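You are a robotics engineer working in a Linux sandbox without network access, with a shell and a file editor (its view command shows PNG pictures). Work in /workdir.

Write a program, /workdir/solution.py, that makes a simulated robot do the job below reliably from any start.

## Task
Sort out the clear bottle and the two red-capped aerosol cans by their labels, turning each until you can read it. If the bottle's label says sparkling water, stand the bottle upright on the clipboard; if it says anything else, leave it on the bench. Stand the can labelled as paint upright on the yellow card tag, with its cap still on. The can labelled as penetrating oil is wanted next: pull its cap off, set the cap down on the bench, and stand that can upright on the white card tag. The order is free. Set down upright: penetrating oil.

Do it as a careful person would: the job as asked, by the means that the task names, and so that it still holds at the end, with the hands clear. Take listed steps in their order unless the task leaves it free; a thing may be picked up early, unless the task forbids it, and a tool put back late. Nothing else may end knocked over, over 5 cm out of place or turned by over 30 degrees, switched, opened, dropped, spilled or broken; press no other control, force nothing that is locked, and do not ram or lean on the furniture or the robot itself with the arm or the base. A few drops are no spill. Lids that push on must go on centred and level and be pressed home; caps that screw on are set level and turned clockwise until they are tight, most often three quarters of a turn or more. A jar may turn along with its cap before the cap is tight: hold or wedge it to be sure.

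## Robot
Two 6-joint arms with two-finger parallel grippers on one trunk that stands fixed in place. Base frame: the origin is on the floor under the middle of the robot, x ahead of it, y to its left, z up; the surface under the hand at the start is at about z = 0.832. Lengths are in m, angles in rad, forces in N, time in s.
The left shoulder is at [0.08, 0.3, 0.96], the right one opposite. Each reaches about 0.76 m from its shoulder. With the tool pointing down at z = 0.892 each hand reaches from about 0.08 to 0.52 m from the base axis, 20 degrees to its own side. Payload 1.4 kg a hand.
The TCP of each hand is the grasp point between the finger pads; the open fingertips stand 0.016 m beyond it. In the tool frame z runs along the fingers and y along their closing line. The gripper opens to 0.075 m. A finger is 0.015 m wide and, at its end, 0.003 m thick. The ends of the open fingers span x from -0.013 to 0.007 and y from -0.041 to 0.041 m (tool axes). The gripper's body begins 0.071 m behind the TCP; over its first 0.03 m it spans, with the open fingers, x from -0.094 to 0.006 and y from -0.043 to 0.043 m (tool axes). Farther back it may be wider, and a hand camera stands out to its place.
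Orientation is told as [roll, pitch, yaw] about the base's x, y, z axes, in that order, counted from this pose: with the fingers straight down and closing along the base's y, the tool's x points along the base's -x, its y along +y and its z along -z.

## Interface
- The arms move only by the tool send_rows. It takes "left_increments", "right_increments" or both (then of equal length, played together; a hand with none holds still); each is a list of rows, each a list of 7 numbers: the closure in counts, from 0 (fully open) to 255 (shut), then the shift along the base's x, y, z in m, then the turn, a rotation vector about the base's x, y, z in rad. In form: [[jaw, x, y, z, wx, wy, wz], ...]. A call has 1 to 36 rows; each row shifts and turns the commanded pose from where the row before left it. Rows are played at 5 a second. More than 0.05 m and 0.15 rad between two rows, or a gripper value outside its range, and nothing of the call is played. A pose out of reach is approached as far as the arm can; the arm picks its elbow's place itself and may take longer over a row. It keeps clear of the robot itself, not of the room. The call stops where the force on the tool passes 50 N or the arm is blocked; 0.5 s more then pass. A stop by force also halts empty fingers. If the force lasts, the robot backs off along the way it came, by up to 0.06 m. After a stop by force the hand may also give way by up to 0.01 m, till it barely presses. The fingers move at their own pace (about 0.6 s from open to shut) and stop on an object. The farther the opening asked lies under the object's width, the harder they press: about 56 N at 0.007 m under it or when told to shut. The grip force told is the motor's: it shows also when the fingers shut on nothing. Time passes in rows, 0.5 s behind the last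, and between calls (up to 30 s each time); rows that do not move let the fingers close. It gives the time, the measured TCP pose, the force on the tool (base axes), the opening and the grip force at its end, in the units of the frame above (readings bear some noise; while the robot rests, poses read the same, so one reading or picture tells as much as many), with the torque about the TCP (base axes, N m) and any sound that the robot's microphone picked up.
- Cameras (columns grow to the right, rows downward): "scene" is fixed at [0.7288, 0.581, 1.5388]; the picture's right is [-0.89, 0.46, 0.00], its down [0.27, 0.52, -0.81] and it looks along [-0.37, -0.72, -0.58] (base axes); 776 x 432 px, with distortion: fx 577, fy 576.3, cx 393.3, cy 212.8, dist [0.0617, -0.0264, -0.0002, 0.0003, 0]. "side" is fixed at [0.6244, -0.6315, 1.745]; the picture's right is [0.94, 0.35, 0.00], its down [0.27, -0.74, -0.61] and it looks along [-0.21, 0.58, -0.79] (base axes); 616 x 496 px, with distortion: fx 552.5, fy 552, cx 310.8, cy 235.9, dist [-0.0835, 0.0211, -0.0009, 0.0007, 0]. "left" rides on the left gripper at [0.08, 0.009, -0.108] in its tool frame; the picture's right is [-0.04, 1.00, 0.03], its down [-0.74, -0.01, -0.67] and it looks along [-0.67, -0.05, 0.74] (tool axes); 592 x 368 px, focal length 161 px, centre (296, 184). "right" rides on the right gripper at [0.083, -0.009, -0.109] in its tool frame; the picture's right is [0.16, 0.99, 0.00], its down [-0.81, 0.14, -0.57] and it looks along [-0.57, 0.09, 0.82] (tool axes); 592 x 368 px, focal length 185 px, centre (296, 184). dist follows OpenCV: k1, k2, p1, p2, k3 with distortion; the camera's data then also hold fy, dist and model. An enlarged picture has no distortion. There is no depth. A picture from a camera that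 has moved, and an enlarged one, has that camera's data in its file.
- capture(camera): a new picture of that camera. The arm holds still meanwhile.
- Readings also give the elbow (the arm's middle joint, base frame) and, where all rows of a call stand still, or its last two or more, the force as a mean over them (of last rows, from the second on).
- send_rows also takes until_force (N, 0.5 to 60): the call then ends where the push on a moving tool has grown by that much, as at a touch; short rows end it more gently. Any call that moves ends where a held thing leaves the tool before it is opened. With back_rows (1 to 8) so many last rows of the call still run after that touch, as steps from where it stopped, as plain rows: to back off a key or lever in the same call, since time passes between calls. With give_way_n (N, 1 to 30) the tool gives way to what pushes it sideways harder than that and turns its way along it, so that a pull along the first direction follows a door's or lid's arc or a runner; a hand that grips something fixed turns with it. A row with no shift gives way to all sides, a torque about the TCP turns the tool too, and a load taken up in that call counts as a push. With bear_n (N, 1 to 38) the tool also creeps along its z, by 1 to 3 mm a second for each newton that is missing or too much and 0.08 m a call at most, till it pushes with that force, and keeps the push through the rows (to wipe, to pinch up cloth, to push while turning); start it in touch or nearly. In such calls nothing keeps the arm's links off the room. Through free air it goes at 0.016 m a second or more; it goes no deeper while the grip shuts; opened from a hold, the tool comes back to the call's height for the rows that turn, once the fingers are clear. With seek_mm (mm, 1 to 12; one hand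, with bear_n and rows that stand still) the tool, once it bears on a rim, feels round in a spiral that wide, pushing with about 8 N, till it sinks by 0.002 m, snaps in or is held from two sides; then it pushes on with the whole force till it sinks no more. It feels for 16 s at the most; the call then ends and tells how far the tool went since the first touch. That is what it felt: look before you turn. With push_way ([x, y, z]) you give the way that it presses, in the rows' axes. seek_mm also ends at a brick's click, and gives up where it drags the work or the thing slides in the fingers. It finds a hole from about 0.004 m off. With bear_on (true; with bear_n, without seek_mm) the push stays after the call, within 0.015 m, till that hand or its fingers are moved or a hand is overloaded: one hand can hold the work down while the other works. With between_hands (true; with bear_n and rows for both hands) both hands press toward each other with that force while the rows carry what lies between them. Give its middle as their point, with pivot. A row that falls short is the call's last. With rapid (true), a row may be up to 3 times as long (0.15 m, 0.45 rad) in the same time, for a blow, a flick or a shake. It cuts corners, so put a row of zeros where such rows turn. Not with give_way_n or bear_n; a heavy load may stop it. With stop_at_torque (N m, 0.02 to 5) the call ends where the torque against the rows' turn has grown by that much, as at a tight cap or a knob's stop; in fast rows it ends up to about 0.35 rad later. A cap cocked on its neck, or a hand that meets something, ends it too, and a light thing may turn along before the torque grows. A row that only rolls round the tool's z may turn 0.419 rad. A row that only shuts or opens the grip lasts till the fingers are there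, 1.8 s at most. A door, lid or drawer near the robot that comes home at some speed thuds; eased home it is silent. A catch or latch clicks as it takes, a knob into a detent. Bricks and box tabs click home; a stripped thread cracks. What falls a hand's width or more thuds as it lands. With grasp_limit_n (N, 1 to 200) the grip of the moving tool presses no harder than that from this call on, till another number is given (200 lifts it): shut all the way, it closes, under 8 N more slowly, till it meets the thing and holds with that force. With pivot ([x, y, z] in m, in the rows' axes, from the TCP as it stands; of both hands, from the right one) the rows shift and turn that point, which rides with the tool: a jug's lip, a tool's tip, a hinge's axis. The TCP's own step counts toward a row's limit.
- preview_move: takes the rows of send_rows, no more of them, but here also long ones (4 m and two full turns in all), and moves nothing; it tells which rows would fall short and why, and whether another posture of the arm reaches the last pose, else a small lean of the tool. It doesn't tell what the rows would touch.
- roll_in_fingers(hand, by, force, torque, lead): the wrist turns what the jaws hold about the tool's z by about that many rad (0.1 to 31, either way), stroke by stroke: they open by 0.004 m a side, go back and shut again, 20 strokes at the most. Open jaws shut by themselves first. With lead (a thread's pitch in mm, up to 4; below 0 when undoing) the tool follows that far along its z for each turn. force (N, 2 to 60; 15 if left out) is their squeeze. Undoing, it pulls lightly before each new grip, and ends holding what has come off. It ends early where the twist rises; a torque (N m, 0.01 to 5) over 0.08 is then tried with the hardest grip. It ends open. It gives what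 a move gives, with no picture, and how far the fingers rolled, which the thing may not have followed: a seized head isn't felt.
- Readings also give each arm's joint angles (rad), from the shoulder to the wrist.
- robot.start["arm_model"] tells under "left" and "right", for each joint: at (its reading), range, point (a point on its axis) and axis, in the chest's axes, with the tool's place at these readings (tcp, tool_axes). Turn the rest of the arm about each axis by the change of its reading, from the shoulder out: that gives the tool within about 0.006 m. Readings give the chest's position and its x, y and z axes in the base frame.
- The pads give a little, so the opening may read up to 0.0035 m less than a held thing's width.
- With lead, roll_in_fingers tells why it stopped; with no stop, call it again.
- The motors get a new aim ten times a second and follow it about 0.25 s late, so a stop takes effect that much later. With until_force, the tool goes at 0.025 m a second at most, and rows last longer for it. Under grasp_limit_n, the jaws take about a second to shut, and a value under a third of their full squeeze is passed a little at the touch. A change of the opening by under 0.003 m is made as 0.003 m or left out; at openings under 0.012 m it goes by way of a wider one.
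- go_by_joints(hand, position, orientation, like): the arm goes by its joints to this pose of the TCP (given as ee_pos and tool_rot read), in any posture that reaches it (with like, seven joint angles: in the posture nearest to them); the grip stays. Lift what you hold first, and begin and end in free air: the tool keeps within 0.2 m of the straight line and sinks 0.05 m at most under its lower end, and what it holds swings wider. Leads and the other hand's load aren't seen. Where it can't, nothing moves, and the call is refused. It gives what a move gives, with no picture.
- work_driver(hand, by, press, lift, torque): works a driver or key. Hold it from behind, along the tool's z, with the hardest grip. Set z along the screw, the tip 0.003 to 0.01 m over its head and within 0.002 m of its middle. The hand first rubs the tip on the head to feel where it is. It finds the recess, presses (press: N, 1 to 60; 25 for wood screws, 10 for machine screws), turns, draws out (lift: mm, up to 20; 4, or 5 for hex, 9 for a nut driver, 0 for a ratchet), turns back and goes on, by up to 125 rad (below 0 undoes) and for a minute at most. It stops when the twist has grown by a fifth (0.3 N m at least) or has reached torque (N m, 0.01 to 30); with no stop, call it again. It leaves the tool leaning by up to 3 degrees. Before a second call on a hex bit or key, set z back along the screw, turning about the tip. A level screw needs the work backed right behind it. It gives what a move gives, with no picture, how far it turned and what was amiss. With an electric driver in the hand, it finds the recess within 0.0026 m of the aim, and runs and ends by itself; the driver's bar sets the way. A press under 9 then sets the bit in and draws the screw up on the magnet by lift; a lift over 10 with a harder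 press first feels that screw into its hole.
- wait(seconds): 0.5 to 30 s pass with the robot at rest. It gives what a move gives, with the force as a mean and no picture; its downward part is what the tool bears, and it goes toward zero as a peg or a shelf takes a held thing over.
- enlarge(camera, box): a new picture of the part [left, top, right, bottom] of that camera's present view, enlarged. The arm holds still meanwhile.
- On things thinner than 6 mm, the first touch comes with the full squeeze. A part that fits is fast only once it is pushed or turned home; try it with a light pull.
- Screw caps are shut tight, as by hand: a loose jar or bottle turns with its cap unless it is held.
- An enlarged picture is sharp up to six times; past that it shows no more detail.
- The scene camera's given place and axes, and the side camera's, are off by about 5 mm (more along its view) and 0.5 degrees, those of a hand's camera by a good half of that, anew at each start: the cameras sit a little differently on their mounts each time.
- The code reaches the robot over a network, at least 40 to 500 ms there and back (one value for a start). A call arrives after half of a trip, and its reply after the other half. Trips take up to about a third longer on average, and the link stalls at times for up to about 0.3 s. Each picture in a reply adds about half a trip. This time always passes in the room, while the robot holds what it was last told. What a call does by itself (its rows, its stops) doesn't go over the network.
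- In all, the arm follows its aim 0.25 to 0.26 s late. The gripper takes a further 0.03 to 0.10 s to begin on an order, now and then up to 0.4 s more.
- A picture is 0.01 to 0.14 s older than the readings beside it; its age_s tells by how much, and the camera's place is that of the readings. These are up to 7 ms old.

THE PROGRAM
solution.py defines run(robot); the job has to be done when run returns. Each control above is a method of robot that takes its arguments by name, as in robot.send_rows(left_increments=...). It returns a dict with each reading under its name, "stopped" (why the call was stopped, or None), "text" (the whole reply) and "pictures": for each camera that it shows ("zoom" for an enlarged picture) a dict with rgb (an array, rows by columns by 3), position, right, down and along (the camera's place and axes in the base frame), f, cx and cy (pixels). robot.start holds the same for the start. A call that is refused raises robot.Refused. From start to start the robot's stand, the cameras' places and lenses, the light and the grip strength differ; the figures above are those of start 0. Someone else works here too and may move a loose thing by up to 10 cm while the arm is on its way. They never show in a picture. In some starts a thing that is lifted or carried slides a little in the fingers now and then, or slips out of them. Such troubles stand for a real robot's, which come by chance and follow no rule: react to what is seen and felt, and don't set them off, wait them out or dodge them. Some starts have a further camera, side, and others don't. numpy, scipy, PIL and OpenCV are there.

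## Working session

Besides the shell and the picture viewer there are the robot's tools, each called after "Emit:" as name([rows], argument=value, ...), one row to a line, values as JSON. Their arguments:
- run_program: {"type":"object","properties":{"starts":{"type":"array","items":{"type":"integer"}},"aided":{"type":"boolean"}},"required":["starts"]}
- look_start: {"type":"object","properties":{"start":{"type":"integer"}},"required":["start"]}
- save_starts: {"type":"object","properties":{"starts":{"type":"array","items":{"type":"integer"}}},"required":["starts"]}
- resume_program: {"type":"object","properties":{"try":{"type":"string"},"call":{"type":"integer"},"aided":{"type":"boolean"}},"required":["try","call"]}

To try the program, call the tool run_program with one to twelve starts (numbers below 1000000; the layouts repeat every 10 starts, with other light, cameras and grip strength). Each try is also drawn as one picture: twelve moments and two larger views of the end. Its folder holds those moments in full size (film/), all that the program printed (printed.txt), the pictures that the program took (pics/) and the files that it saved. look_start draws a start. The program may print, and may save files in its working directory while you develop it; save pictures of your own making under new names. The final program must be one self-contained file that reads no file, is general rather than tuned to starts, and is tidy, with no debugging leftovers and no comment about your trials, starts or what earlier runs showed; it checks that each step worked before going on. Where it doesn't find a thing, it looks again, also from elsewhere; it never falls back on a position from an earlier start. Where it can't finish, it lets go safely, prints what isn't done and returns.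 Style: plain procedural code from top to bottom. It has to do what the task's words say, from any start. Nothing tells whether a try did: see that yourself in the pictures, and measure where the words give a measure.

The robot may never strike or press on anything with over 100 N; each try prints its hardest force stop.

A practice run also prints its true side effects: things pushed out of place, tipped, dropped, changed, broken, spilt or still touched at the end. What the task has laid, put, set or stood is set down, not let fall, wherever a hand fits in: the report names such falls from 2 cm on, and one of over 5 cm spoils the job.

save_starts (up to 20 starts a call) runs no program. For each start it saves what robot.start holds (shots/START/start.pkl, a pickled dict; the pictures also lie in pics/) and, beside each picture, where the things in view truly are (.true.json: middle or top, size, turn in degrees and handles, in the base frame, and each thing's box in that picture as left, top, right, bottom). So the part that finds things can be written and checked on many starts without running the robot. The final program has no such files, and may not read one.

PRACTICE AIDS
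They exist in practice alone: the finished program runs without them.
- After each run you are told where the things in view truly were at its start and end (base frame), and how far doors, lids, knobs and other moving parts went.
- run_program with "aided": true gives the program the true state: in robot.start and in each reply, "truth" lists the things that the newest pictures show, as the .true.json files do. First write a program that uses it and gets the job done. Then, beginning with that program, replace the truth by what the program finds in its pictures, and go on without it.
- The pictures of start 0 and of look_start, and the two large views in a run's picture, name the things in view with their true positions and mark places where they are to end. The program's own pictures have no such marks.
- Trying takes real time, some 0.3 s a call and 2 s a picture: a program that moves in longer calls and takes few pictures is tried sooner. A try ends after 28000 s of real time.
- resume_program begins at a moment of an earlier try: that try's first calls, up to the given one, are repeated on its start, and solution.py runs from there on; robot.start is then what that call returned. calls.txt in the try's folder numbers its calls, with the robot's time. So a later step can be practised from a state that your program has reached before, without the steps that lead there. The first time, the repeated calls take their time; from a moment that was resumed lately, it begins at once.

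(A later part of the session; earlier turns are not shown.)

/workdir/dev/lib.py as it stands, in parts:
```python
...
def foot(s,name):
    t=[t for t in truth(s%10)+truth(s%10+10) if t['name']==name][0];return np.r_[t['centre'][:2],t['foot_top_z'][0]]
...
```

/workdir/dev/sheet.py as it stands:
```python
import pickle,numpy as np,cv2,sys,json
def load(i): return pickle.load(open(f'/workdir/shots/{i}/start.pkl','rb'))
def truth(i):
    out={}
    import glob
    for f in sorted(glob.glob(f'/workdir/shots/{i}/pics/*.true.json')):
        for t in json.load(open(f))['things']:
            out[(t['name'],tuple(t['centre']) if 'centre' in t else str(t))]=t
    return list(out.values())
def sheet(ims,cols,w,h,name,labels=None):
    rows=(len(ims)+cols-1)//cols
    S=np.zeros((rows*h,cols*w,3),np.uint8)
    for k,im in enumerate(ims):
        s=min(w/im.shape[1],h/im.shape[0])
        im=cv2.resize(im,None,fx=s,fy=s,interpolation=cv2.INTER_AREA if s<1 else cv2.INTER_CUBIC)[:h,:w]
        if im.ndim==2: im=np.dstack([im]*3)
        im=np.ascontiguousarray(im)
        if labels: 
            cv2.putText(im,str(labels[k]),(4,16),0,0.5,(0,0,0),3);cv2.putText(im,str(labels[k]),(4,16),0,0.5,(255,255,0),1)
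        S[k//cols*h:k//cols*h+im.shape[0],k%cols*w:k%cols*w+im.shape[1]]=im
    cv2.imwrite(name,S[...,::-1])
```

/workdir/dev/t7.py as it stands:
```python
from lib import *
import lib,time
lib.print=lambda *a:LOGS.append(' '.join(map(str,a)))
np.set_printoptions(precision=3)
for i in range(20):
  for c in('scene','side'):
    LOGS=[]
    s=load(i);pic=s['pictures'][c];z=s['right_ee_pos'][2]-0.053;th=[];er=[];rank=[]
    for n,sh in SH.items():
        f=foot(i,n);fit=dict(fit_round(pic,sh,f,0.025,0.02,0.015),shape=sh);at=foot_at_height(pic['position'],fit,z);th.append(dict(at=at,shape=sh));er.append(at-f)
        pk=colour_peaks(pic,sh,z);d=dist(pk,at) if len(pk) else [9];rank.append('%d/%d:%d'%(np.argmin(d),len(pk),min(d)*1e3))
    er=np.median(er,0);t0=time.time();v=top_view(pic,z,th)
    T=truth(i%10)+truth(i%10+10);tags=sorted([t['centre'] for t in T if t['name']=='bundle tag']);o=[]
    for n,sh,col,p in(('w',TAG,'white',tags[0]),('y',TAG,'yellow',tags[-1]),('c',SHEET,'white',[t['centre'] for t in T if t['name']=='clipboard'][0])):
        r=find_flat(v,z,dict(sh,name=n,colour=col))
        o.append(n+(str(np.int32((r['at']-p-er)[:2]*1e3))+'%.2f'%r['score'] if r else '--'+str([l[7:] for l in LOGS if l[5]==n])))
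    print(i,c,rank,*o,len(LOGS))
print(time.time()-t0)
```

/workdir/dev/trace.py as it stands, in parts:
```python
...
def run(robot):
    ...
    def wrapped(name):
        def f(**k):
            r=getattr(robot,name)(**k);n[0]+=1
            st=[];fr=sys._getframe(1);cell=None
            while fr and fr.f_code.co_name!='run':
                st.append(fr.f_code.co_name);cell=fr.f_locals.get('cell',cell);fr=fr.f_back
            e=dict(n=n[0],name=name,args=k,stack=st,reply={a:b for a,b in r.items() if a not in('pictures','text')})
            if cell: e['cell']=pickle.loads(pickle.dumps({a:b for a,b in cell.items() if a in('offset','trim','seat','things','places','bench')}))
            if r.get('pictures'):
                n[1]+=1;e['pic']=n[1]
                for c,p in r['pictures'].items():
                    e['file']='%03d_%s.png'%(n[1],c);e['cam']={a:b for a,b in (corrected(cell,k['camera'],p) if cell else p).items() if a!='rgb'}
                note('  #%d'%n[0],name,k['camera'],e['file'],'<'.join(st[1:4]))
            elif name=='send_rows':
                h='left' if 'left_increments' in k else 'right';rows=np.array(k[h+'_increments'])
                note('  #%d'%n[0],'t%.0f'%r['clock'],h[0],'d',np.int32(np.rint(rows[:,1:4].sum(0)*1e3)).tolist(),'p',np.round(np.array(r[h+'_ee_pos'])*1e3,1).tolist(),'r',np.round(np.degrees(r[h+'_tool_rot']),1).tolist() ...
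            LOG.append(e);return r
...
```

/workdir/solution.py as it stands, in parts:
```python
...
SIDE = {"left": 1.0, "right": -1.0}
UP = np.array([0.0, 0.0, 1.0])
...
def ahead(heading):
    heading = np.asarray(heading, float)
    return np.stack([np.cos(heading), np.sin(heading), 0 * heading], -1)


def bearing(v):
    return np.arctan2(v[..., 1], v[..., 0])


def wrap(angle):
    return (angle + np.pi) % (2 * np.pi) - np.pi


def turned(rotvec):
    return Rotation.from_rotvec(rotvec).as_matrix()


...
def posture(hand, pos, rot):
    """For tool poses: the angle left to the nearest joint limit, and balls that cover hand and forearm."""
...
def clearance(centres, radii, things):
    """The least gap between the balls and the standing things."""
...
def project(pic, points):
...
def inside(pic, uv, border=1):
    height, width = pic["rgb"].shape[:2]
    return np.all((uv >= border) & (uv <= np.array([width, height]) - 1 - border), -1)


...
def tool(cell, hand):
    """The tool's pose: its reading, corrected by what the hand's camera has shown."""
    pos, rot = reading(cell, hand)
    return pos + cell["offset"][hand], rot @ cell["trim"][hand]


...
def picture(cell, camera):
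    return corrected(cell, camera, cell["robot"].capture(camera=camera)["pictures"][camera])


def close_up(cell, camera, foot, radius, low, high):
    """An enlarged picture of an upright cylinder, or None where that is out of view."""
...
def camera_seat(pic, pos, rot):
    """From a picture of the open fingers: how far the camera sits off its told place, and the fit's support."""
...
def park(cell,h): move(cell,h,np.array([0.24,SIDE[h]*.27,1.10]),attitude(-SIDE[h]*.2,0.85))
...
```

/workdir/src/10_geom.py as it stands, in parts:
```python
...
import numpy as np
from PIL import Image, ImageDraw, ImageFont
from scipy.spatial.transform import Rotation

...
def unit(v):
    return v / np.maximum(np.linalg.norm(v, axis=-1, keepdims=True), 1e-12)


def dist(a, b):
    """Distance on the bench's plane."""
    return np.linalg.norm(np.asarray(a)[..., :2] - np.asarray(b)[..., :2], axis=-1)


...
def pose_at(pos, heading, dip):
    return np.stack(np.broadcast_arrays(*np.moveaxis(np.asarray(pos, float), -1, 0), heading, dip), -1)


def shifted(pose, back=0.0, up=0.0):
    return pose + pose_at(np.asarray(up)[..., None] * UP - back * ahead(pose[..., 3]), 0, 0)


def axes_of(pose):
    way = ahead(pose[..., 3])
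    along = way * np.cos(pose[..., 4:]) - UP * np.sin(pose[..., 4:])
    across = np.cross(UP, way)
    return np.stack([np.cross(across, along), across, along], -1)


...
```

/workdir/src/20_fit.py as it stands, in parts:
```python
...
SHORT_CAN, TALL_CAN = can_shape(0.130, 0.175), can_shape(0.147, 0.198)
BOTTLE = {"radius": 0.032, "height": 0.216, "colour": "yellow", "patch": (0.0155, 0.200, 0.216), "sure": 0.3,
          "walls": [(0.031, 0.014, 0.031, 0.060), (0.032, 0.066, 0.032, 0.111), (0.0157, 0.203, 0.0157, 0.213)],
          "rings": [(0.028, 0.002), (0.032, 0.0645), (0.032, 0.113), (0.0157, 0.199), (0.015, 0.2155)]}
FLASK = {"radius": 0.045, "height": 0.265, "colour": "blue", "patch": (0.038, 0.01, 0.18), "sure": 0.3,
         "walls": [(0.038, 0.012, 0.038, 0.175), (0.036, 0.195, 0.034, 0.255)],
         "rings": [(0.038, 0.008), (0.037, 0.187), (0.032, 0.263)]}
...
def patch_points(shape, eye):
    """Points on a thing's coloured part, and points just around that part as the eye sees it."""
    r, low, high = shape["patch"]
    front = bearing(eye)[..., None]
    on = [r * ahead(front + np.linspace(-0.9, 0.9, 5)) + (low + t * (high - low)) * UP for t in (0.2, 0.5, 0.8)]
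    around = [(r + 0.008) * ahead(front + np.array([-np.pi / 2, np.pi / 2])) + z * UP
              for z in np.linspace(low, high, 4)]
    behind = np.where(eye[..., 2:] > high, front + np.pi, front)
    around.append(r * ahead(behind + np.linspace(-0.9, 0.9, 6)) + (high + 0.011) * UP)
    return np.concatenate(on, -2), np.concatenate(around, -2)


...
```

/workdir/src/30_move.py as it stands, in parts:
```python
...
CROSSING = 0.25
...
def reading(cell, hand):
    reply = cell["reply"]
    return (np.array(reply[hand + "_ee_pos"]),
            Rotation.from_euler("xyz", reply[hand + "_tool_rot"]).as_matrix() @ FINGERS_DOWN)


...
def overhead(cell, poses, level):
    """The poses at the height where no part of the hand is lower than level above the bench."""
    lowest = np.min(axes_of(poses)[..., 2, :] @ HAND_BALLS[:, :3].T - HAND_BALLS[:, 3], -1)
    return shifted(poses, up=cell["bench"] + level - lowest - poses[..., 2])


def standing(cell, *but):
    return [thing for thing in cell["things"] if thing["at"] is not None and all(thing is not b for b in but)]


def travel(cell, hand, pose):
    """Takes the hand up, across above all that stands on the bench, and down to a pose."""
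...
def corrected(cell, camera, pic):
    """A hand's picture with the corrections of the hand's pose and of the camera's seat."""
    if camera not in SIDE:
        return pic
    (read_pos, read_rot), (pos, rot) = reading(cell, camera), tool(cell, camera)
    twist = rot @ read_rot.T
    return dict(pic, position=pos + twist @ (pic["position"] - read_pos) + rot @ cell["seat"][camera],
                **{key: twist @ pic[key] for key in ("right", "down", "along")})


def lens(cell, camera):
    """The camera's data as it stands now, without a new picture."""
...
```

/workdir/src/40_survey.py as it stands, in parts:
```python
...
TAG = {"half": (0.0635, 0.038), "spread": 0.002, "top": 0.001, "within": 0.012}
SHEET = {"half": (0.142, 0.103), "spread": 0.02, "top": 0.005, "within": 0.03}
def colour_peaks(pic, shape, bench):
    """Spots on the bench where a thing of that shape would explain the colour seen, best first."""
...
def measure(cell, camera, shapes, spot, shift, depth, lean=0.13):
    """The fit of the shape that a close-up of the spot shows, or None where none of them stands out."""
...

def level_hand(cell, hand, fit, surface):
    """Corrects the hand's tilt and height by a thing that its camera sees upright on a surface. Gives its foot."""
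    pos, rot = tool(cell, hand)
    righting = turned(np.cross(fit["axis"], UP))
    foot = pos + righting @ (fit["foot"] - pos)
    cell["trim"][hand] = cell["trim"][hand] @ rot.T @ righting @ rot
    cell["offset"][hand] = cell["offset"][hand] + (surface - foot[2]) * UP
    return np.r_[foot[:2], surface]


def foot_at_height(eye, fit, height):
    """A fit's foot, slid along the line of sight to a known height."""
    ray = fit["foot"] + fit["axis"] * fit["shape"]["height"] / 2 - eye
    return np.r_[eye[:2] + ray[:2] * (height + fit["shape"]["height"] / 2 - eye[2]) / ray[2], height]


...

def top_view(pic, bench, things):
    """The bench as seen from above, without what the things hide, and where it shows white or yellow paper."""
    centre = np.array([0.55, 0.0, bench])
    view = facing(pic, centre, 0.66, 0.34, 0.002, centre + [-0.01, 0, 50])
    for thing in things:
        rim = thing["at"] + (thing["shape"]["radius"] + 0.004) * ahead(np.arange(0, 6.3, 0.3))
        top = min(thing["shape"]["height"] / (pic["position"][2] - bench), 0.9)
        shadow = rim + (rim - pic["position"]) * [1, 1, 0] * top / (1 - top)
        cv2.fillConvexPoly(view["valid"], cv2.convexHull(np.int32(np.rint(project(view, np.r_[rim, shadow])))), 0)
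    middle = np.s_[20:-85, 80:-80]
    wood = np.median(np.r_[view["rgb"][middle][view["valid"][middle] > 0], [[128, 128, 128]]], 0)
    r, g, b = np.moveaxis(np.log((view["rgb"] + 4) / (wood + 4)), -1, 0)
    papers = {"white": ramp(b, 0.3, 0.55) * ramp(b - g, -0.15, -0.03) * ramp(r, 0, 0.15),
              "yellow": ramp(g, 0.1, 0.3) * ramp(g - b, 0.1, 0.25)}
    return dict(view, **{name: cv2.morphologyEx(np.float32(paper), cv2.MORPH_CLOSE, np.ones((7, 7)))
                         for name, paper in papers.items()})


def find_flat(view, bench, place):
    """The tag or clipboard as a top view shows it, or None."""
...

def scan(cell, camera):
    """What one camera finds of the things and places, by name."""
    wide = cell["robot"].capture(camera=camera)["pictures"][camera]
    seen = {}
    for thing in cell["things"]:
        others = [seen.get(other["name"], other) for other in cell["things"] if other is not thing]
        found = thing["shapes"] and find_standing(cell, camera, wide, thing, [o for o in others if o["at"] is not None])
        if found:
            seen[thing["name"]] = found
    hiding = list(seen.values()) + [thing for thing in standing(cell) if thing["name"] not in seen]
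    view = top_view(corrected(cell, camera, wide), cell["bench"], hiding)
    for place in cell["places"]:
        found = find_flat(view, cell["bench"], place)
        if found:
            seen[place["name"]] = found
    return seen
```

```bash
cd /workdir && python3 - <<'E'
p='/workdir/src/20_fit.py';s=open(p).read()
s=s.replace('''    around.append(r * ahead(behind''','''    on.append(0.8 * r * ahead(behind + np.linspace(-1.2, 1.2, 7)) + (high - 0.002) * UP)
    around.append(r * ahead(behind''')
open(p,'w').write(s)
E
cat >> src/40_survey.py <<'E'


def survey(cell, *needed):
    """Finds all anew, camera by camera, and with the hands from elsewhere while something needed is missing."""
    items = {item["name"]: item for item in cell["things"] + cell["places"]}
    wanted = {item["name"] for item in needed}
    welcome = wanted | {thing["name"] for thing in cell["things"] if "label" in thing or not cell["shift"]}
    looks = [(camera, None) for camera in cell["fixed"] + list(SIDE)]
    looks += [(hand, np.array([x, y * SIDE[hand], cell["bench"] + 0.34, heading * SIDE[hand], 1.05]))
              for x, y, heading in ((0.27, 0.06, 0.0), (0.36, 0.4, -1.0)) for hand in SIDE]
    placed, cell["shift"] = set(), {}
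    for camera, pose in looks:
        if placed >= (welcome if pose is None else wanted):
            break
        if pose is not None:
            travel(cell, camera, pose)
        seen = scan(cell, camera)
        common = [items[name]["at"] - seen[name]["at"] for name in (placed & set(seen)) - {"clipboard", "flask"}]
        cell["shift"][camera] = np.median(common, 0) if common else np.zeros(3)
        for name in set(seen) - placed:
            items[name].update(seen[name], at=seen[name]["at"] + cell["shift"][camera])
        placed |= set(seen)
        if pose is not None:
            park(cell, camera)
    print("survey", {n: np.round(items[n]["at"][:2], 3).tolist() for n in sorted(placed)}, {c: np.round(s[:2] * 1e3).tolist() for c, s in cell["shift"].items()})  # DEV
    return placed
E
cat > src/50_label.py <<'E'


# ---------------------------------------------------------------- reading labels

LABEL_LOW, LABEL_HIGH, LABEL_PIXEL = 0.055, 0.128, 0.0002


def unrolled(pic, fit):
    """The side of a container that faces the camera, laid flat."""
    rot, radius = turned(np.cross(UP, fit["axis"])), fit["shape"]["radius"]
    angle = bearing((pic["position"] - fit["foot"]) @ rot) + np.arange(-1.25, 1.25, LABEL_PIXEL / radius)
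    points = radius * ahead(angle) + np.arange(LABEL_HIGH, LABEL_LOW, -LABEL_PIXEL)[:, None, None] * UP
    return cv2.remap(pic["rgb"], np.float32(project(pic, fit["foot"] + points @ rot.T)), None, cv2.INTER_CUBIC)
E
cat > dev/e4.py <<'E'
def fresh():
    return [dict(name=n,at=None,shapes=s,stray=0.2,label=None) for n,s in(('can1',[TALL_CAN,SHORT_CAN]),('can2',[SHORT_CAN,TALL_CAN]),('bottle',[BOTTLE]))]+[dict(name='flask',at=None,shapes=[FLASK],stray=0.2)]
def run(robot):
    cell=dict(robot=robot,reply=robot.start,jaw={h:0 for h in SIDE},load={h:0 for h in SIDE},offset={h:np.zeros(3) for h in SIDE},seat={h:np.zeros(3) for h in SIDE},trim={h:np.eye(3) for h in SIDE},shift={},
      fixed=[c for c in('scene','side') if c in robot.start['pictures']],bench=robot.start['right_ee_pos'][2]-0.053,things=fresh(),
      places=[dict(TAG,name='white tag',colour='white',at=None),dict(TAG,name='yellow tag',colour='yellow',at=None),dict(SHEET,name='clipboard',colour='white',at=None)])
    for h in SIDE:
        park(cell,h);cell['seat'][h],s=camera_seat(picture(cell,h),*tool(cell,h));print('seat',cell['seat'][h],s)
    out={}
    for c in cell['fixed']+list(SIDE):
        cell['things']=fresh();cell['fits']=[];out[c]=(scan(cell,c),cell['fits'])
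    cell['things']=fresh();survey(cell,*cell['things'][:3]);labels=[]
    for th in standing(cell)[:3]:
        for az in({0.198:(115,),0.175:(-115,),0.216:(-105,-135)}).get(th['shape']['height'],()):
            a=np.radians(az);best=None
            for h in SIDE:
                for skew in(0,.3,-.3,.6,-.6,.9,-.9):
                    p=overhead(cell,pose_at(th['at']+0.25*ahead(a),wrap(a+np.pi)+skew,0.95),CROSSING);p=shifted(p,-0.13)
                    sl,c,r=posture(h,p)
                    if sl>0.1 and clearance(c,r,standing(cell))>0.025 and(best is None or abs(skew)-.3*sl<best[0]): best=(abs(skew)-.3*sl,h,p)
            print('vantage',th['name'],az,best)
            if best:
                h=best[1];travel(cell,h,best[2]);fit=measure(cell,h,th['shapes'],th['at'],0.04,0.04)
                if fit: labels.append((th['shape']['height'],az,unrolled(close_up(cell,h,fit['foot']+0.09*(fit['axis']-UP),0.033,LABEL_LOW,LABEL_HIGH),fit)))
                park(cell,h)
        for c in cell['fixed']:
            fit=measure(cell,c,th['shapes'],th['at'],0.04,0.04)
            if fit: labels.append((th['shape']['height'],c,unrolled(close_up(cell,c,fit['foot'],0.033,LABEL_LOW,LABEL_HIGH),fit)))
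    pickle.dump((out,labels,robot.start['truth']),open('out.pkl','wb'))
E
sed -i "s/e\['file'\]='%03d_%s.png'%(n\[1\],c);//; s/k\['camera'\],e\['file'\],/k['camera'],/" dev/trace.py
cat src/*.py dev/e4.py dev/trace.py > solution.py && python3 -c "import solution" && cd dev && python3 t7.py | cut -d']' -f1 | tr '\n' ' '
```

```text
0 scene ['1/2:3', '0/2:13', '1/2:7' 0 side ['1/2:2', '0/2:6', '0/5:1' 1 scene ['1/2:2', '0/2:5', '1/4:7' 1 side ['1/2:2', '0/2:1', '1/2:19' 2 scene ['1/2:6', '0/2:4', '1/2:3' 2 side ['1/2:1', '0/2:7', '0/2:7' 3 scene ['0/2:9', '1/2:6', '1/4:17' 3 side ['1/2:3', '0/2:3', '1/2:4' 4 scene ['1/2:3', '0/2:8', '0/2:2' 4 side ['1/2:5', '0/2:2', '1/2:18' 5 scene ['1/2:6', '0/2:5', '1/2:0' 5 side ['1/2:3', '0/2:9', '1/2:1' 6 scene ['1/2:2', '0/2:6', '0/4:2' 6 side ['0/2:1', '0/2:3', '0/4:5' 7 scene ['1/2:1', '0/2:8', '1/2:7' 7 side ['1/2:8', '0/2:10', '0/2:5' 8 scene ['1/2:7', '0/2:3', '0/2:5' 8 side ['0/2:1', '1/2:47', '1/2:3' 9 scene ['0/1:127', '0/1:38', '1/3:23' 9 side ['1/2:1', '0/2:7', '0/1:270' 10 scene ['1/2:5', '0/2:0', '1/5:2' 10 side ['0/2:0', '0/2:4', '2/3:6' 11 scene ['1/2:2', '0/2:13', '1/4:19' 11 side ['1/2:3', '0/2:10', '1/2:0' 12 scene ['1/2:6', '0/2:0', '0/2:2' 12 side ['1/2:12', '0/2:32', '0/2:6' 13 scene ['1/2:24', '0/2:18', '1/3:17' 13 side ['0/2:2', '0/2:9', '1/2:3' 14 scene ['1/2:6', '0/2:7', '2/3:4' 14 side ['1/2:4', '0/2:8', '1/2:2' 15 scene ['1/2:3', '0/2:5', '0/3:3' 15 side ['1/2:4', '0/2:3', '1/2:20' 16 scene ['1/2:0', '0/2:5', '0/4:5' 16 side ['1/2:1', '0/2:2', '2/4:5' 17 scene ['1/2:1', '0/2:5', '1/2:19' 17 side ['1/2:4', '0/2:11', '0/3:7' 18 scene ['1/2:4', '0/2:15', '1/2:15' 18 side ['1/2:0', '0/2:38', '1/2:13' 19 scene ['1/2:4', '0/2:0', '1/2:0' 19 side ['1/2:6', '0/2:5', '1/4:4' 0.5563364028930664 
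```

Emit:
run_program(starts=[30,33], aided=true)

```text
start 30: the program ran to its end; ended at 44 s after 55 calls; force stops 0; side effects: none; picture: runs/006_start30/film.png
truly, at the start (base frame, m): water bottle middle [0.52, 0.176, 0.938], turned -7.0 degrees; clipboard middle [0.483, -0.344, 0.841], turned 66.0 degrees; spray can middle [0.524, 0.061, 0.921], turned -169.0 degrees; bundle tag middle [0.618, -0.116, 0.832], turned 84.0 degrees; penetrating oil can middle [0.451, -0.095, 0.912], turned 6.0 degrees; bundle tag middle [0.403, 0.038, 0.832], turned 84.0 degrees; thin straight rod middle [0.593, 0.346, 0.835], turned 5.0 degrees; lid middle [0.52, 0.176, 1.042], turned -7.0 degrees; lid middle [0.451, -0.095, 0.984], turned 6.0 degrees; vacuum flask middle [0.299, -0.529, 0.958], turned -131.0 degrees; rusty thin straight rod middle [0.654, 0.294, 0.835], turned -6.0 degrees; thin straight rod leg middle [0.611, 0.129, 0.835], turned to 0.0 degrees (shut 0.0, open 50.0); lid middle [0.524, 0.061, 1.004], turned -169.0 degrees; flask cup middle [0.299, -0.529, 1.064], turned -131.0 degrees; thin straight rod middle [0.702, 0.288, 0.835], turned -8.0 degrees; rusty thin straight rod leg middle [0.631, 0.078, 0.835], turned to -0.0 degrees (shut 0.0, open 50.0)
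truly, at the end (base frame, m): water bottle middle [0.52, 0.176, 0.938], turned -7.0 degrees; clipboard middle [0.483, -0.344, 0.841], turned 66.0 degrees; spray can middle [0.524, 0.061, 0.921], turned -169.0 degrees; bundle tag middle [0.618, -0.116, 0.832], turned 84.0 degrees; penetrating oil can middle [0.451, -0.095, 0.912], turned 6.0 degrees; bundle tag middle [0.403, 0.038, 0.832], turned 84.0 degrees; flask cup middle [0.299, -0.529, 1.064], turned -131.0 degrees; lid middle [0.451, -0.095, 0.984], turned 6.0 degrees; vacuum flask middle [0.299, -0.529, 0.958], turned -131.0 degrees; lid middle [0.52, 0.176, 1.042], turned -7.0 degrees; lid middle [0.524, 0.061, 1.004], turned -169.0 degrees
truly, parts that move: thin straight rod leg turns from 0 (shut) to 50 (open) degrees: 0 at the start, 0 to 0 on the way, 0 at the end; rusty thin straight rod leg turns from 0 (shut) to 50 (open) degrees: -0 at the start, -0 to -0 on the way, -0 at the end; thin straight rod leg turns from 0 (shut) to 50 (open) degrees: 0 at the start, 0 to 0 on the way, 0 at the end; thin straight rod leg turns from 0 (shut) to 50 (open) degrees: 0 at the start, 0 to 0 on the way, 0 at the end; thin straight rod outer bend turns from 0 (shut) to 50 (open) degrees: 0 at the start, 0 to 0 on the way, 0 at the end; thin straight rod middle bend turns from 0 (shut) to 50 (open) degrees: 0 at the start, 0 to 0 on the way, 0 at the end; thin straight rod inner bend turns from 0 (shut) to 50 (open) degrees: -0 at the start, -0 to -0 on the way, -0 at the end; rusty thin straight rod outer bend turns from 0 (shut) to 50 (open) degrees: -0 at the start, -0 to -0 on the way, -0 at the end

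start 33: the program ran to its end; ended at 28 s after 51 calls; force stops 0; side effects: none; picture: runs/006_start33/film.png
truly, at the start (base frame, m): water bottle middle [0.487, -0.087, 0.933], turned 14.0 degrees; clipboard middle [0.557, -0.308, 0.837], turned 86.0 degrees; spray can middle [0.575, 0.108, 0.916], turned -160.0 degrees; bundle tag middle [0.677, -0.039, 0.827], turned 92.0 degrees; penetrating oil can middle [0.517, 0.249, 0.908], turned -7.0 degrees; bundle tag middle [0.442, 0.081, 0.827], turned 92.0 degrees; lid middle [0.517, 0.249, 0.98], turned -7.0 degrees; lid middle [0.487, -0.087, 1.037], turned 14.0 degrees; thin straight rod leg middle [0.545, 0.161, 0.83], turned to 0.0 degrees (shut 0.0, open 50.0); thin straight rod middle [0.592, 0.374, 0.83], turned -12.0 degrees; vacuum flask middle [0.565, -0.557, 0.953], turned 1.0 degrees; lid middle [0.575, 0.108, 1.0], turned -160.0 degrees; flask cup middle [0.565, -0.557, 1.059], turned 1.0 degrees; rusty thin straight rod middle [0.652, 0.372, 0.83], turned 2.0 degrees; rusty thin straight rod leg middle [0.661, 0.154, 0.83], turned to -0.0 degrees (shut 0.0, open 50.0); thin straight rod middle [0.696, 0.342, 0.83], turned 1.0 degrees
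truly, at the end (base frame, m): water bottle middle [0.487, -0.087, 0.933], turned 14.0 degrees; clipboard middle [0.557, -0.308, 0.837], turned 86.0 degrees; spray can middle [0.575, 0.108, 0.916], turned -160.0 degrees; bundle tag middle [0.677, -0.039, 0.827], turned 92.0 degrees; penetrating oil can middle [0.517, 0.249, 0.908], turned -7.0 degrees; bundle tag middle [0.442, 0.081, 0.827], turned 92.0 degrees; lid middle [0.517, 0.249, 0.98], turned -7.0 degrees; lid middle [0.487, -0.087, 1.037], turned 14.0 degrees; lid middle [0.575, 0.108, 1.0], turned -160.0 degrees; flask cup middle [0.565, -0.557, 1.059], turned 1.0 degrees; thin straight rod leg middle [0.545, 0.161, 0.83], turned to 0.0 degrees (shut 0.0, open 50.0)
truly, parts that move: thin straight rod leg turns from 0 (shut) to 50 (open) degrees: 0 at the start, 0 to 0 on the way, 0 at the end; rusty thin straight rod leg turns from 0 (shut) to 50 (open) degrees: -0 at the start, -0 to -0 on the way, -0 at the end; thin straight rod outer bend turns from 0 (shut) to 50 (open) degrees: 0 at the start, 0 to 0 on the way, 0 at the end; thin straight rod middle bend turns from 0 (shut) to 50 (open) degrees: 0 at the start, 0 to 0 on the way, 0 at the end; thin straight rod inner bend turns from 0 (shut) to 50 (open) degrees: 0 at the start, 0 to 0 on the way, 0 at the end
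```

```bash
cd /workdir/dev && cat > t8.py <<'E'
from lib import *
np.set_printoptions(precision=2)
NM={0.175:'penetrating oil can',0.198:'spray can',0.216:'water bottle',0.265:'vacuum flask'}
ims=[];lab=[]
for d in sys.argv[1:]:
  for f in sorted(glob.glob(f'/workdir/runs/{int(d):03d}_*/out.pkl')):
    out,labels,T=pickle.load(open(f,'rb'));print(f.split('/')[3])
    P={t['name']:np.array(t['centre']) for t in T if t['name'] in NM.values() or t['name']=='clipboard'};tags=sorted(t['centre'] for t in T if t['name']=='bundle tag');P['white tag']=np.array(tags[0]);P['yellow tag']=np.array(tags[-1])
    for c,(seen,fits) in out.items():
        s=[]
        for n,v in seen.items():
            k=NM[v['shape']['height']] if 'shape' in v else n
            s.append(k[:2]+('%d,%d'%tuple((v['at']-P[k])[:2]*1e3) if k in P else '?'))
        print('  ',c[:2],' '.join(s),'|',' '.join(NM[F[0]['shape']['height']][0]+'/'.join('%d'%(100*x['score']) for x in F) for _,_,F in fits))
    for h,c,im in labels:
        if not isinstance(c,str): ims.append(im);lab.append('%s %s'%(f.split('/')[3][-2:],c))
sheet(ims,7,228,208,'../view/a.png',lab)
E
python3 t8.py 6; grep -h "vantage\|survey\|seat" ../runs/006*/trace.txt | cut -c1-300
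```

```text
006_start30
   sc sp-8,-12 pe-9,-13 wa-7,-9 va-13,-19 wh-12,-14 ye-11,-16 cl6,-30 | s56/51 p65/48 w22 w53 v51
   si sp6,0 pe6,0 wa6,0 va2,1 wh5,0 ye4,0 cl-9,9 | s71/59 p69/55 w15 w44 v52
   le sp-1,-13 pe-9,-7 wa-12,-7 va-22,-4 wh-4,-7 ye-14,-12 cl-4,-12 | s50/46 p56/51 w56 v35
   ri sp-6,5 pe0,6 wa-17,-5 va59,-35 wh24,101 ye28,56 cl-22,59 | s57/49 s56/48 p63/55 w62 v40 s57/51 p65/49 w22 w53 v51 s50 s59 s70 p40 p65 p69 w56 w44
006_start33
   sc sp-13,-29 pe-14,-34 wa-10,-24 va-6,-13 wh-12,-30 ye-15,-26 cl0,-18 | s60/51 p66/56 w15 w68 v53
   si sp-2,2 pe-3,2 wa-1,0 ye-4,1 cl4,3 | s66/59 p52/45 w61
   le sp13,11 pe6,9 va41,15 wh-1,8 ye3,17 | s52/46 s52/49 p65/54 v51
   ri sp2,15 pe-11,4 va6,13 wh-1,14 cl22,12 | s52/38 p57/52 w17 v52 s59/49 p66/54 w67 v51 s61 s67 p67 p53 w49 w58 w67 w60
seat [-0.0017 -0.0005  0.0013] 0.3326674131456774
seat [-0.0041  0.001   0.0038] 0.3674143120465426
  #30 capture scene survey
survey {'bottle': [0.512, 0.166], 'can1': [0.516, 0.049], 'can2': [0.441, -0.108], 'clipboard': [0.489, -0.374], 'flask': [0.282, -0.559], 'white tag': [0.39, 0.024], 'yellow tag': [0.606, -0.132]} {'scene': [0.0, 0.0]}
vantage can1 115 (np.float64(0.256095035140924), 'left', array([ 0.4974,  0.1791,  1.0953, -0.8345,  0.95  ]))
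vantage can2 -115 (np.float64(-0.0363202827259671), 'right', array([ 0.3904, -0.2172,  1.0953,  1.1345,  0.95  ]))
vantage bottle -105 None
vantage bottle -135 None
seat [-0.002   0.001   0.0024] 0.4075437035162862
seat [-0.0058  0.0045  0.0038] 0.4036636208028609
  #27 capture scene survey
survey {'bottle': [0.476, -0.112], 'can1': [0.561, 0.079], 'can2': [0.503, 0.215], 'clipboard': [0.556, -0.327], 'flask': [0.558, -0.571], 'white tag': [0.429, 0.05], 'yellow tag': [0.662, -0.066]} {'scene': [0.0, 0.0]}
vantage can1 115 None
vantage can2 -115 None
vantage bottle -105 (np.float64(0.5669040073348283), 'right', array([ 0.5102, -0.2688,  1.0951,  0.709 ,  0.95  ]))
vantage bottle -135 (np.float64(-0.10500810023999618), 'right', array([ 0.3914, -0.1968,  1.0951,  0.7854,  0.95  ]))
```

View /workdir/view/a.png

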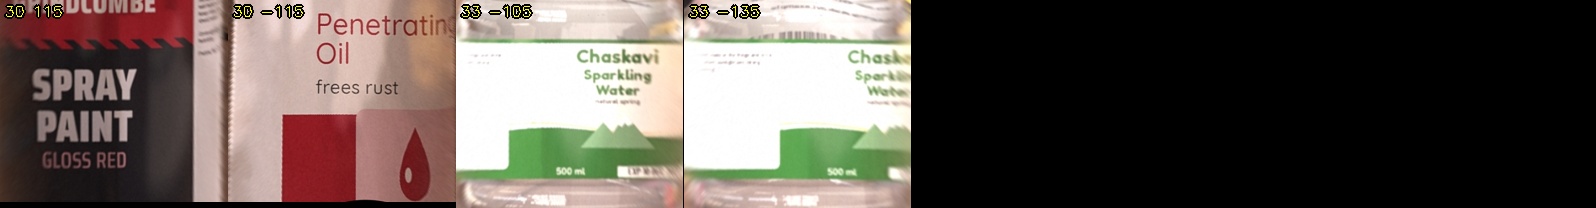

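```bash
cd /workdir && python3 - <<'E'
def sub(p,a,b):
    s=open(p).read();assert s.count(a)==1,(p,a,s.count(a));open(p,'w').write(s.replace(a,b))
sub('src/10_geom.py','from PIL import Image, ImageDraw, ImageFont\n','')
sub('src/30_move.py','''    """A hand's picture with the corrections of the hand's pose and of the camera's seat."""
    if camera not in SIDE:
        return pic
''','''    """A picture with the corrections found for its camera's place."""
    if camera not in SIDE:
        return dict(pic, position=pic["position"] + cell["offset"][camera])
''')
sub('src/30_move.py','''    if camera not in SIDE:
        return pic
    (start_pos, start_rot), (pos, rot) = reading({"reply": cell["robot"].start}, camera), reading(cell, camera)
    twist = rot @ start_rot.T
    return corrected(cell, camera, dict(pic, position=pos + twist @ (pic["position"] - start_pos),
                                        **{key: twist @ pic[key] for key in ("right", "down", "along")}))
''','''    if camera in SIDE:
        (start_pos, start_rot), (pos, rot) = reading({"reply": cell["robot"].start}, camera), reading(cell, camera)
        twist = rot @ start_rot.T
        pic = dict(pic, position=pos + twist @ (pic["position"] - start_pos),
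                   **{key: twist @ pic[key] for key in ("right", "down", "along")})
    return corrected(cell, camera, pic)
''')
p='src/40_survey.py';s=open(p).read()
a=s.index('def level_hand');b=s.index('def top_view')
s=s[:a]+'''def foot_at_height(cell, camera, fit, height):
    """Where a fitted thing is, given that it is upright and its foot at that height."""
    if camera in SIDE:
        pos = tool(cell, camera)[0]
        return np.r_[(pos + turned(np.cross(fit["axis"], UP)) @ (fit["foot"] - pos))[:2], height]
    eye, half = lens(cell, camera)["position"], fit["shape"]["height"] / 2
    ray = fit["foot"] + half * fit["axis"] - eye
    return np.r_[eye[:2] + ray[:2] * (height + half - eye[2]) / ray[2], height]


def align_hand(cell, hand, fit, foot):
    """Corrects the hand's pose so that the thing its camera has fitted stands upright on that foot."""
    pos, rot = tool(cell, hand)
    righting = turned(np.cross(fit["axis"], UP))
    cell["trim"][hand] = cell["trim"][hand] @ rot.T @ righting @ rot
    cell["offset"][hand] = cell["offset"][hand] + foot - pos - righting @ (fit["foot"] - pos)


def find_standing(cell, camera, pic, thing, taken):
    """The thing's fit in this camera, or None. It's sought where it was, then wherever its colour shows."""
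    spots = list(colour_peaks(pic, thing["shapes"][0], cell["bench"]))
    if thing["at"] is not None:
        spots = [thing["at"]] + [spot for spot in spots if 0.025 < dist(spot, thing["at"]) < 0.5]
    for spot in [spot for spot in spots if all(dist(spot, at) > 0.055 for at in taken)][:4]:
        fit = measure(cell, camera, thing["shapes"], spot, *((0.05, 0.1) if camera in SIDE else (0.035, 0.05)))
        if fit and fit["colour"] > 0.15:
            fit["at"] = foot_at_height(cell, camera, fit, cell["bench"])
            if all(dist(fit["at"], at) > 0.055 for at in taken):
                return fit
    return None


'''+s[b:]
a=s.index('def scan')
s=s[:a]+'''def scan(cell, camera):
    """What one camera finds of the things and places, by name."""
    wide = cell["robot"].capture(camera=camera)["pictures"][camera]
    fits = {}
    for thing in cell["things"]:
        others = [fits.get(other["name"], other)["at"] for other in cell["things"] if other is not thing]
        fit = thing["shapes"] and find_standing(cell, camera, corrected(cell, camera, wide), thing,
                                                [at for at in others if at is not None])
        if fit:
            fits[thing["name"]] = fit
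    seen = {name: {"at": fit["at"], "shape": fit["shape"], "shapes": [fit["shape"]]} for name, fit in fits.items()}
    if camera in SIDE:
        plumb = max((fit for fit in fits.values() if fit["shape"] is not FLASK),
                    key=lambda fit: fit["score"] * fit["seen"], default=None)
        if plumb is None:
            return {}
        align_hand(cell, camera, plumb, plumb["at"])
    hiding = list(seen.values()) + [thing for thing in standing(cell) if thing["name"] not in seen]
    view = top_view(corrected(cell, camera, wide), cell["bench"], hiding)
    for place in cell["places"]:
        found = find_flat(view, cell["bench"], place)
        if found:
            seen[place["name"]] = found
    return seen


def survey(cell, needed, every_camera=False):
    """Finds all anew, camera by camera, then from elsewhere if a needed item is missing. Gives the names found."""
    items = {item["name"]: item for item in cell["things"] + cell["places"]}
    wanted = {item["name"] for item in needed}
    containers = {thing["name"] for thing in cell["things"] if "label" in thing}
    looks = [(camera, None) for camera in cell["fixed"] + list(SIDE)]
    looks += [(hand, np.array([x, y * SIDE[hand], cell["bench"] + 0.34, heading * SIDE[hand], 1.05]))
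              for x, y, heading in ((0.27, 0.06, 0.0), (0.36, 0.4, -1.0)) for hand in SIDE]
    found = set()
    for camera, pose in looks:
        if found >= wanted and (pose is not None or found >= containers and not every_camera):
            break
        if pose is not None:
            travel(cell, camera, pose)
        seen = scan(cell, camera)
        common = [items[name]["at"] - seen[name]["at"] for name in (found & set(seen)) - {"clipboard", "flask"}]
        shift = np.median(common, 0) if common else np.zeros(3)
        cell["offset"][camera] = cell["offset"][camera] + shift
        cell.setdefault("scans", []).append((camera, seen, cell.pop("fits", [])))  # DEV
        for name in set(seen) - found:
            items[name].update(seen[name], at=seen[name]["at"] + shift)
        found |= set(seen)
        if pose is not None:
            park(cell, camera)
    print("survey", {n: np.round(items[n]["at"][:2], 3).tolist() for n in sorted(found)}, {c: np.round(s * 1e3).tolist() for c, s in cell["offset"].items()})  # DEV
    return found
'''
open(p,'w').write(s)
E
cat > dev/ed.py <<'E'
def sub(p,a,b):
    p='/workdir/'+p;s=open(p).read();assert s.count(a)==1,(p,a,s.count(a));open(p,'w').write(s.replace(a,b))
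def func(p,name,new):
    import re
    p='/workdir/'+p;s=open(p).read();a=s.index('def %s('%name);m=re.search(r'\n\n\n(?=\S)',s[a:]);b=a+m.start() if m else len(s.rstrip('\n'))
    open(p,'w').write(s[:a]+new.strip('\n')+s[b:])
E
cat >> src/50_label.py <<'E'


def letter_shape(letter, stroke, narrowing):
    """A letter drawn light on dark, with capitals 14 pixels high."""
    canvas = np.zeros((220, 200), np.uint8)
    cv2.putText(canvas, letter, (30, 140), cv2.FONT_HERSHEY_SIMPLEX, 4, 255, 2)
    canvas = cv2.resize(canvas, None, fx=narrowing, fy=1, interpolation=cv2.INTER_AREA)
    canvas = cv2.dilate(np.float32(canvas > 0), cv2.getStructuringElement(cv2.MORPH_ELLIPSE, (stroke, stroke)))
    inked = np.flatnonzero(canvas.any(0))
    canvas = canvas[42 - stroke // 2:(168 if letter.islower() else 154) + stroke // 2, inked[0] - 10:inked[-1] + 11]
    scale = 14 / (86 + stroke)
    return cv2.GaussianBlur(cv2.resize(canvas, None, fx=scale, fy=scale, interpolation=cv2.INTER_AREA), (0, 0), 0.8)


def word_score(sheet, word):
    """How well the word's letters, one after the other, match some line of print on the sheet; 1 at the most."""
    grey, best = cv2.cvtColor(np.float32(sheet), cv2.COLOR_RGB2GRAY), 0.0
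    styles = [[letter_shape(letter, stroke, narrowing) for letter in text]
              for text in (word.capitalize(), word.upper()) for stroke in (9, 19) for narrowing in (0.7, 0.9, 1.1)]
    for capital in np.geomspace(0.0036, 0.016, 16):
        scale = 14 * LABEL_PIXEL / capital
        page = cv2.GaussianBlur(cv2.resize(grey, None, fx=scale, fy=scale, interpolation=cv2.INTER_AREA), (0, 0), 0.6)
        page += np.float32(4 * (np.indices(page.shape).sum(0) % 2))  # keeps blank paper from matching
        page = cv2.copyMakeBorder(page, 0, 24, 0, 24, cv2.BORDER_REPLICATE)
        for letters in styles:
            total, size = 0.0, (page.shape[0] - 24, page.shape[1] - 24)
            for letter in letters:
                match = cv2.matchTemplate(page, letter, cv2.TM_CCOEFF_NORMED)[:size[0], :size[1]]
                match = cv2.dilate(np.dstack([match, -match]), np.ones((3, 1)))
                total = cv2.erode(total + (1 - match) ** 2 / len(letters), np.ones((1, 3)))
                step = letter.shape[1] - 1
                total = np.pad(total[:, :-step], ((0, 0), (step, 0), (0, 0)), constant_values=1)
            best = max(best, 1 - np.sqrt(total.min()))
    return best


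def label_sheet(cell, camera, thing):
    """The label's side that this camera sees, laid flat, or None."""
    fit = measure(cell, camera, thing["shapes"], thing["at"], 0.045, 0.05)
    pic = fit and close_up(cell, camera, fit["foot"] + 0.09 * (fit["axis"] - UP), 0.035, LABEL_LOW, LABEL_HIGH)
    return unrolled(pic, fit) if pic else None


def in_plain_sight(cell, thing, eyes):
    label = thing["at"] + 0.09 * UP
    line = label + np.linspace(0, 0.25, 12)[:, None] * unit(eyes - label)[..., None, :]
    return clearance(line, 0.012, standing(cell, thing)) > 0


def next_vantage(cell, thing, viewed):
    """A hand and a pose above the bench from which its camera sees a side not yet viewed, or None."""
    side, far, skew, dip = (axis.ravel() for axis in np.meshgrid(
        np.radians(np.arange(70, 291, 5)), (0.25, 0.31, 0.38), np.linspace(-0.75, 0.75, 7), (0.55, 0.75, 0.95)))
    poses = pose_at(thing["at"] + far[:, None] * ahead(side), side - np.pi + skew, dip)
    poses = overhead(cell, shifted(poses, back=-0.13), CROSSING)
    news = np.min(np.abs(wrap(side[:, None] - np.array(viewed))), 1, initial=1.2)
    best = (0, None)
    for hand in SIDE:
        view, (pos, rot), axes = lens(cell, hand), tool(cell, hand), axes_of(poses)
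        eyes = poses[:, :3] + axes @ ((view["position"] - pos) @ rot)
        ends = (thing["at"] + np.array([[0.0], [thing["shape"]["height"]]]) * UP - poses[:, None, :3]) @ axes
        slack, centres, radii = posture(hand, poses)
        good = (inside(view, project(view, pos + ends @ rot.T), 12).all(1) & in_plain_sight(cell, thing, eyes)
                & (slack > 0.08) & (clearance(centres, radii, standing(cell)) > 0.03) & (np.abs(poses[:, 1]) < 0.45))
        merit = good * (news > 0.3) * (1 + news - far - 0.15 * np.abs(skew))
        if merit.max() > best[0]:
            best = (merit.max(), (hand, poses[np.argmax(merit)]))
    return best[1]
E
python3 - <<'E'
import sys;sys.path.insert(0,'dev')
s=open('dev/e4.py').read()
s=s[:s.index('    out={}')].replace("offset={h:np.zeros(3) for h in SIDE}","offset={h:np.zeros(3) for h in robot.start['pictures']}")+'''    out={}
    for c in cell['fixed']+list(SIDE):
        cell['things']=fresh();cell['fits']=[];out[c]=(scan(cell,c),cell.pop('fits'))
    cell['things']=fresh();survey(cell,cell['things'][:3],True);labels=[]
    for th in standing(cell)[:3]:
        viewed=[np.pi,2.3,1.6] if th['shape']['height']!=0.198 else [np.pi,-2.3,-1.6]
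        for _ in range(2 if th['name']=='bottle' else 1):
            v=next_vantage(cell,th,viewed);print('vantage',th['name'],v)
            if v:
                travel(cell,*v);viewed.append(bearing(lens(cell,v[0])['position']-th['at']))
                labels.append((th['shape']['height'],int(np.degrees(viewed[-1])),label_sheet(cell,v[0],th)));park(cell,v[0])
        for c in cell['fixed']+list(SIDE): labels.append((th['shape']['height'],c+'%d'%np.degrees(bearing(lens(cell,c)['position']-th['at'])),label_sheet(cell,c,th)))
    pickle.dump((out,[l for l in labels if l[2] is not None],robot.start['truth']),open('out.pkl','wb'))
'''
open('dev/e4.py','w').write(s)
E
cat src/*.py dev/e4.py dev/trace.py > solution.py && python3 -c "import solution" && cd dev && cat > /tmp/a.py <<'E'
import sys; sys.path.insert(0,'/workdir/dev')
from lib import *
import time
for f in sorted(glob.glob('/workdir/runs/006_*/out.pkl')):
    for h,c,im in pickle.load(open(f,'rb'))[1]:
        t0=time.time();print(h,c,{w:round(float(word_score(im,w)),2) for w in('sparkling','water','paint','penetrating','oil')},round(time.time()-t0,1))
E
python3 /tmp/a.py
```

```text
0.198 115 {'sparkling': 0.57, 'water': 0.72, 'paint': 0.86, 'penetrating': 0.54, 'oil': 0.78} 2.8
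0.198 scene {'sparkling': 0.55, 'water': 0.69, 'paint': 0.86, 'penetrating': 0.48, 'oil': 0.79} 2.8
0.198 side {'sparkling': 0.44, 'water': 0.58, 'paint': 0.54, 'penetrating': 0.44, 'oil': 0.65} 2.8
0.175 -115 {'sparkling': 0.53, 'water': 0.62, 'paint': 0.66, 'penetrating': 0.55, 'oil': 0.84} 2.8
0.175 scene {'sparkling': 0.55, 'water': 0.61, 'paint': 0.58, 'penetrating': 0.53, 'oil': 0.66} 2.8
0.175 side {'sparkling': 0.58, 'water': 0.66, 'paint': 0.66, 'penetrating': 0.59, 'oil': 0.85} 2.8
0.216 scene {'sparkling': 0.65, 'water': 0.65, 'paint': 0.62, 'penetrating': 0.61, 'oil': 0.72} 2.7
0.216 side {'sparkling': 0.63, 'water': 0.65, 'paint': 0.63, 'penetrating': 0.56, 'oil': 0.69} 2.7
0.198 scene {'sparkling': 0.57, 'water': 0.61, 'paint': 0.6, 'penetrating': 0.54, 'oil': 0.68} 2.9
0.198 side {'sparkling': 0.55, 'water': 0.59, 'paint': 0.56, 'penetrating': 0.53, 'oil': 0.67} 3.0
0.175 scene {'sparkling': 0.59, 'water': 0.68, 'paint': 0.67, 'penetrating': 0.87, 'oil': 0.86} 3.0
0.175 side {'sparkling': 0.6, 'water': 0.69, 'paint': 0.68, 'penetrating': 0.64, 'oil': 0.88} 2.9
0.216 -105 {'sparkling': 0.85, 'water': 0.87, 'paint': 0.7, 'penetrating': 0.62, 'oil': 0.76} 2.8
0.216 -135 {'sparkling': 0.69, 'water': 0.78, 'paint': 0.67, 'penetrating': 0.62, 'oil': 0.73} 2.6
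0.216 scene {'sparkling': 0.86, 'water': 0.87, 'paint': 0.7, 'penetrating': 0.61, 'oil': 0.75} 2.6
0.216 side {'sparkling': 0.91, 'water': 0.88, 'paint': 0.7, 'penetrating': 0.63, 'oil': 0.77} 2.7
```

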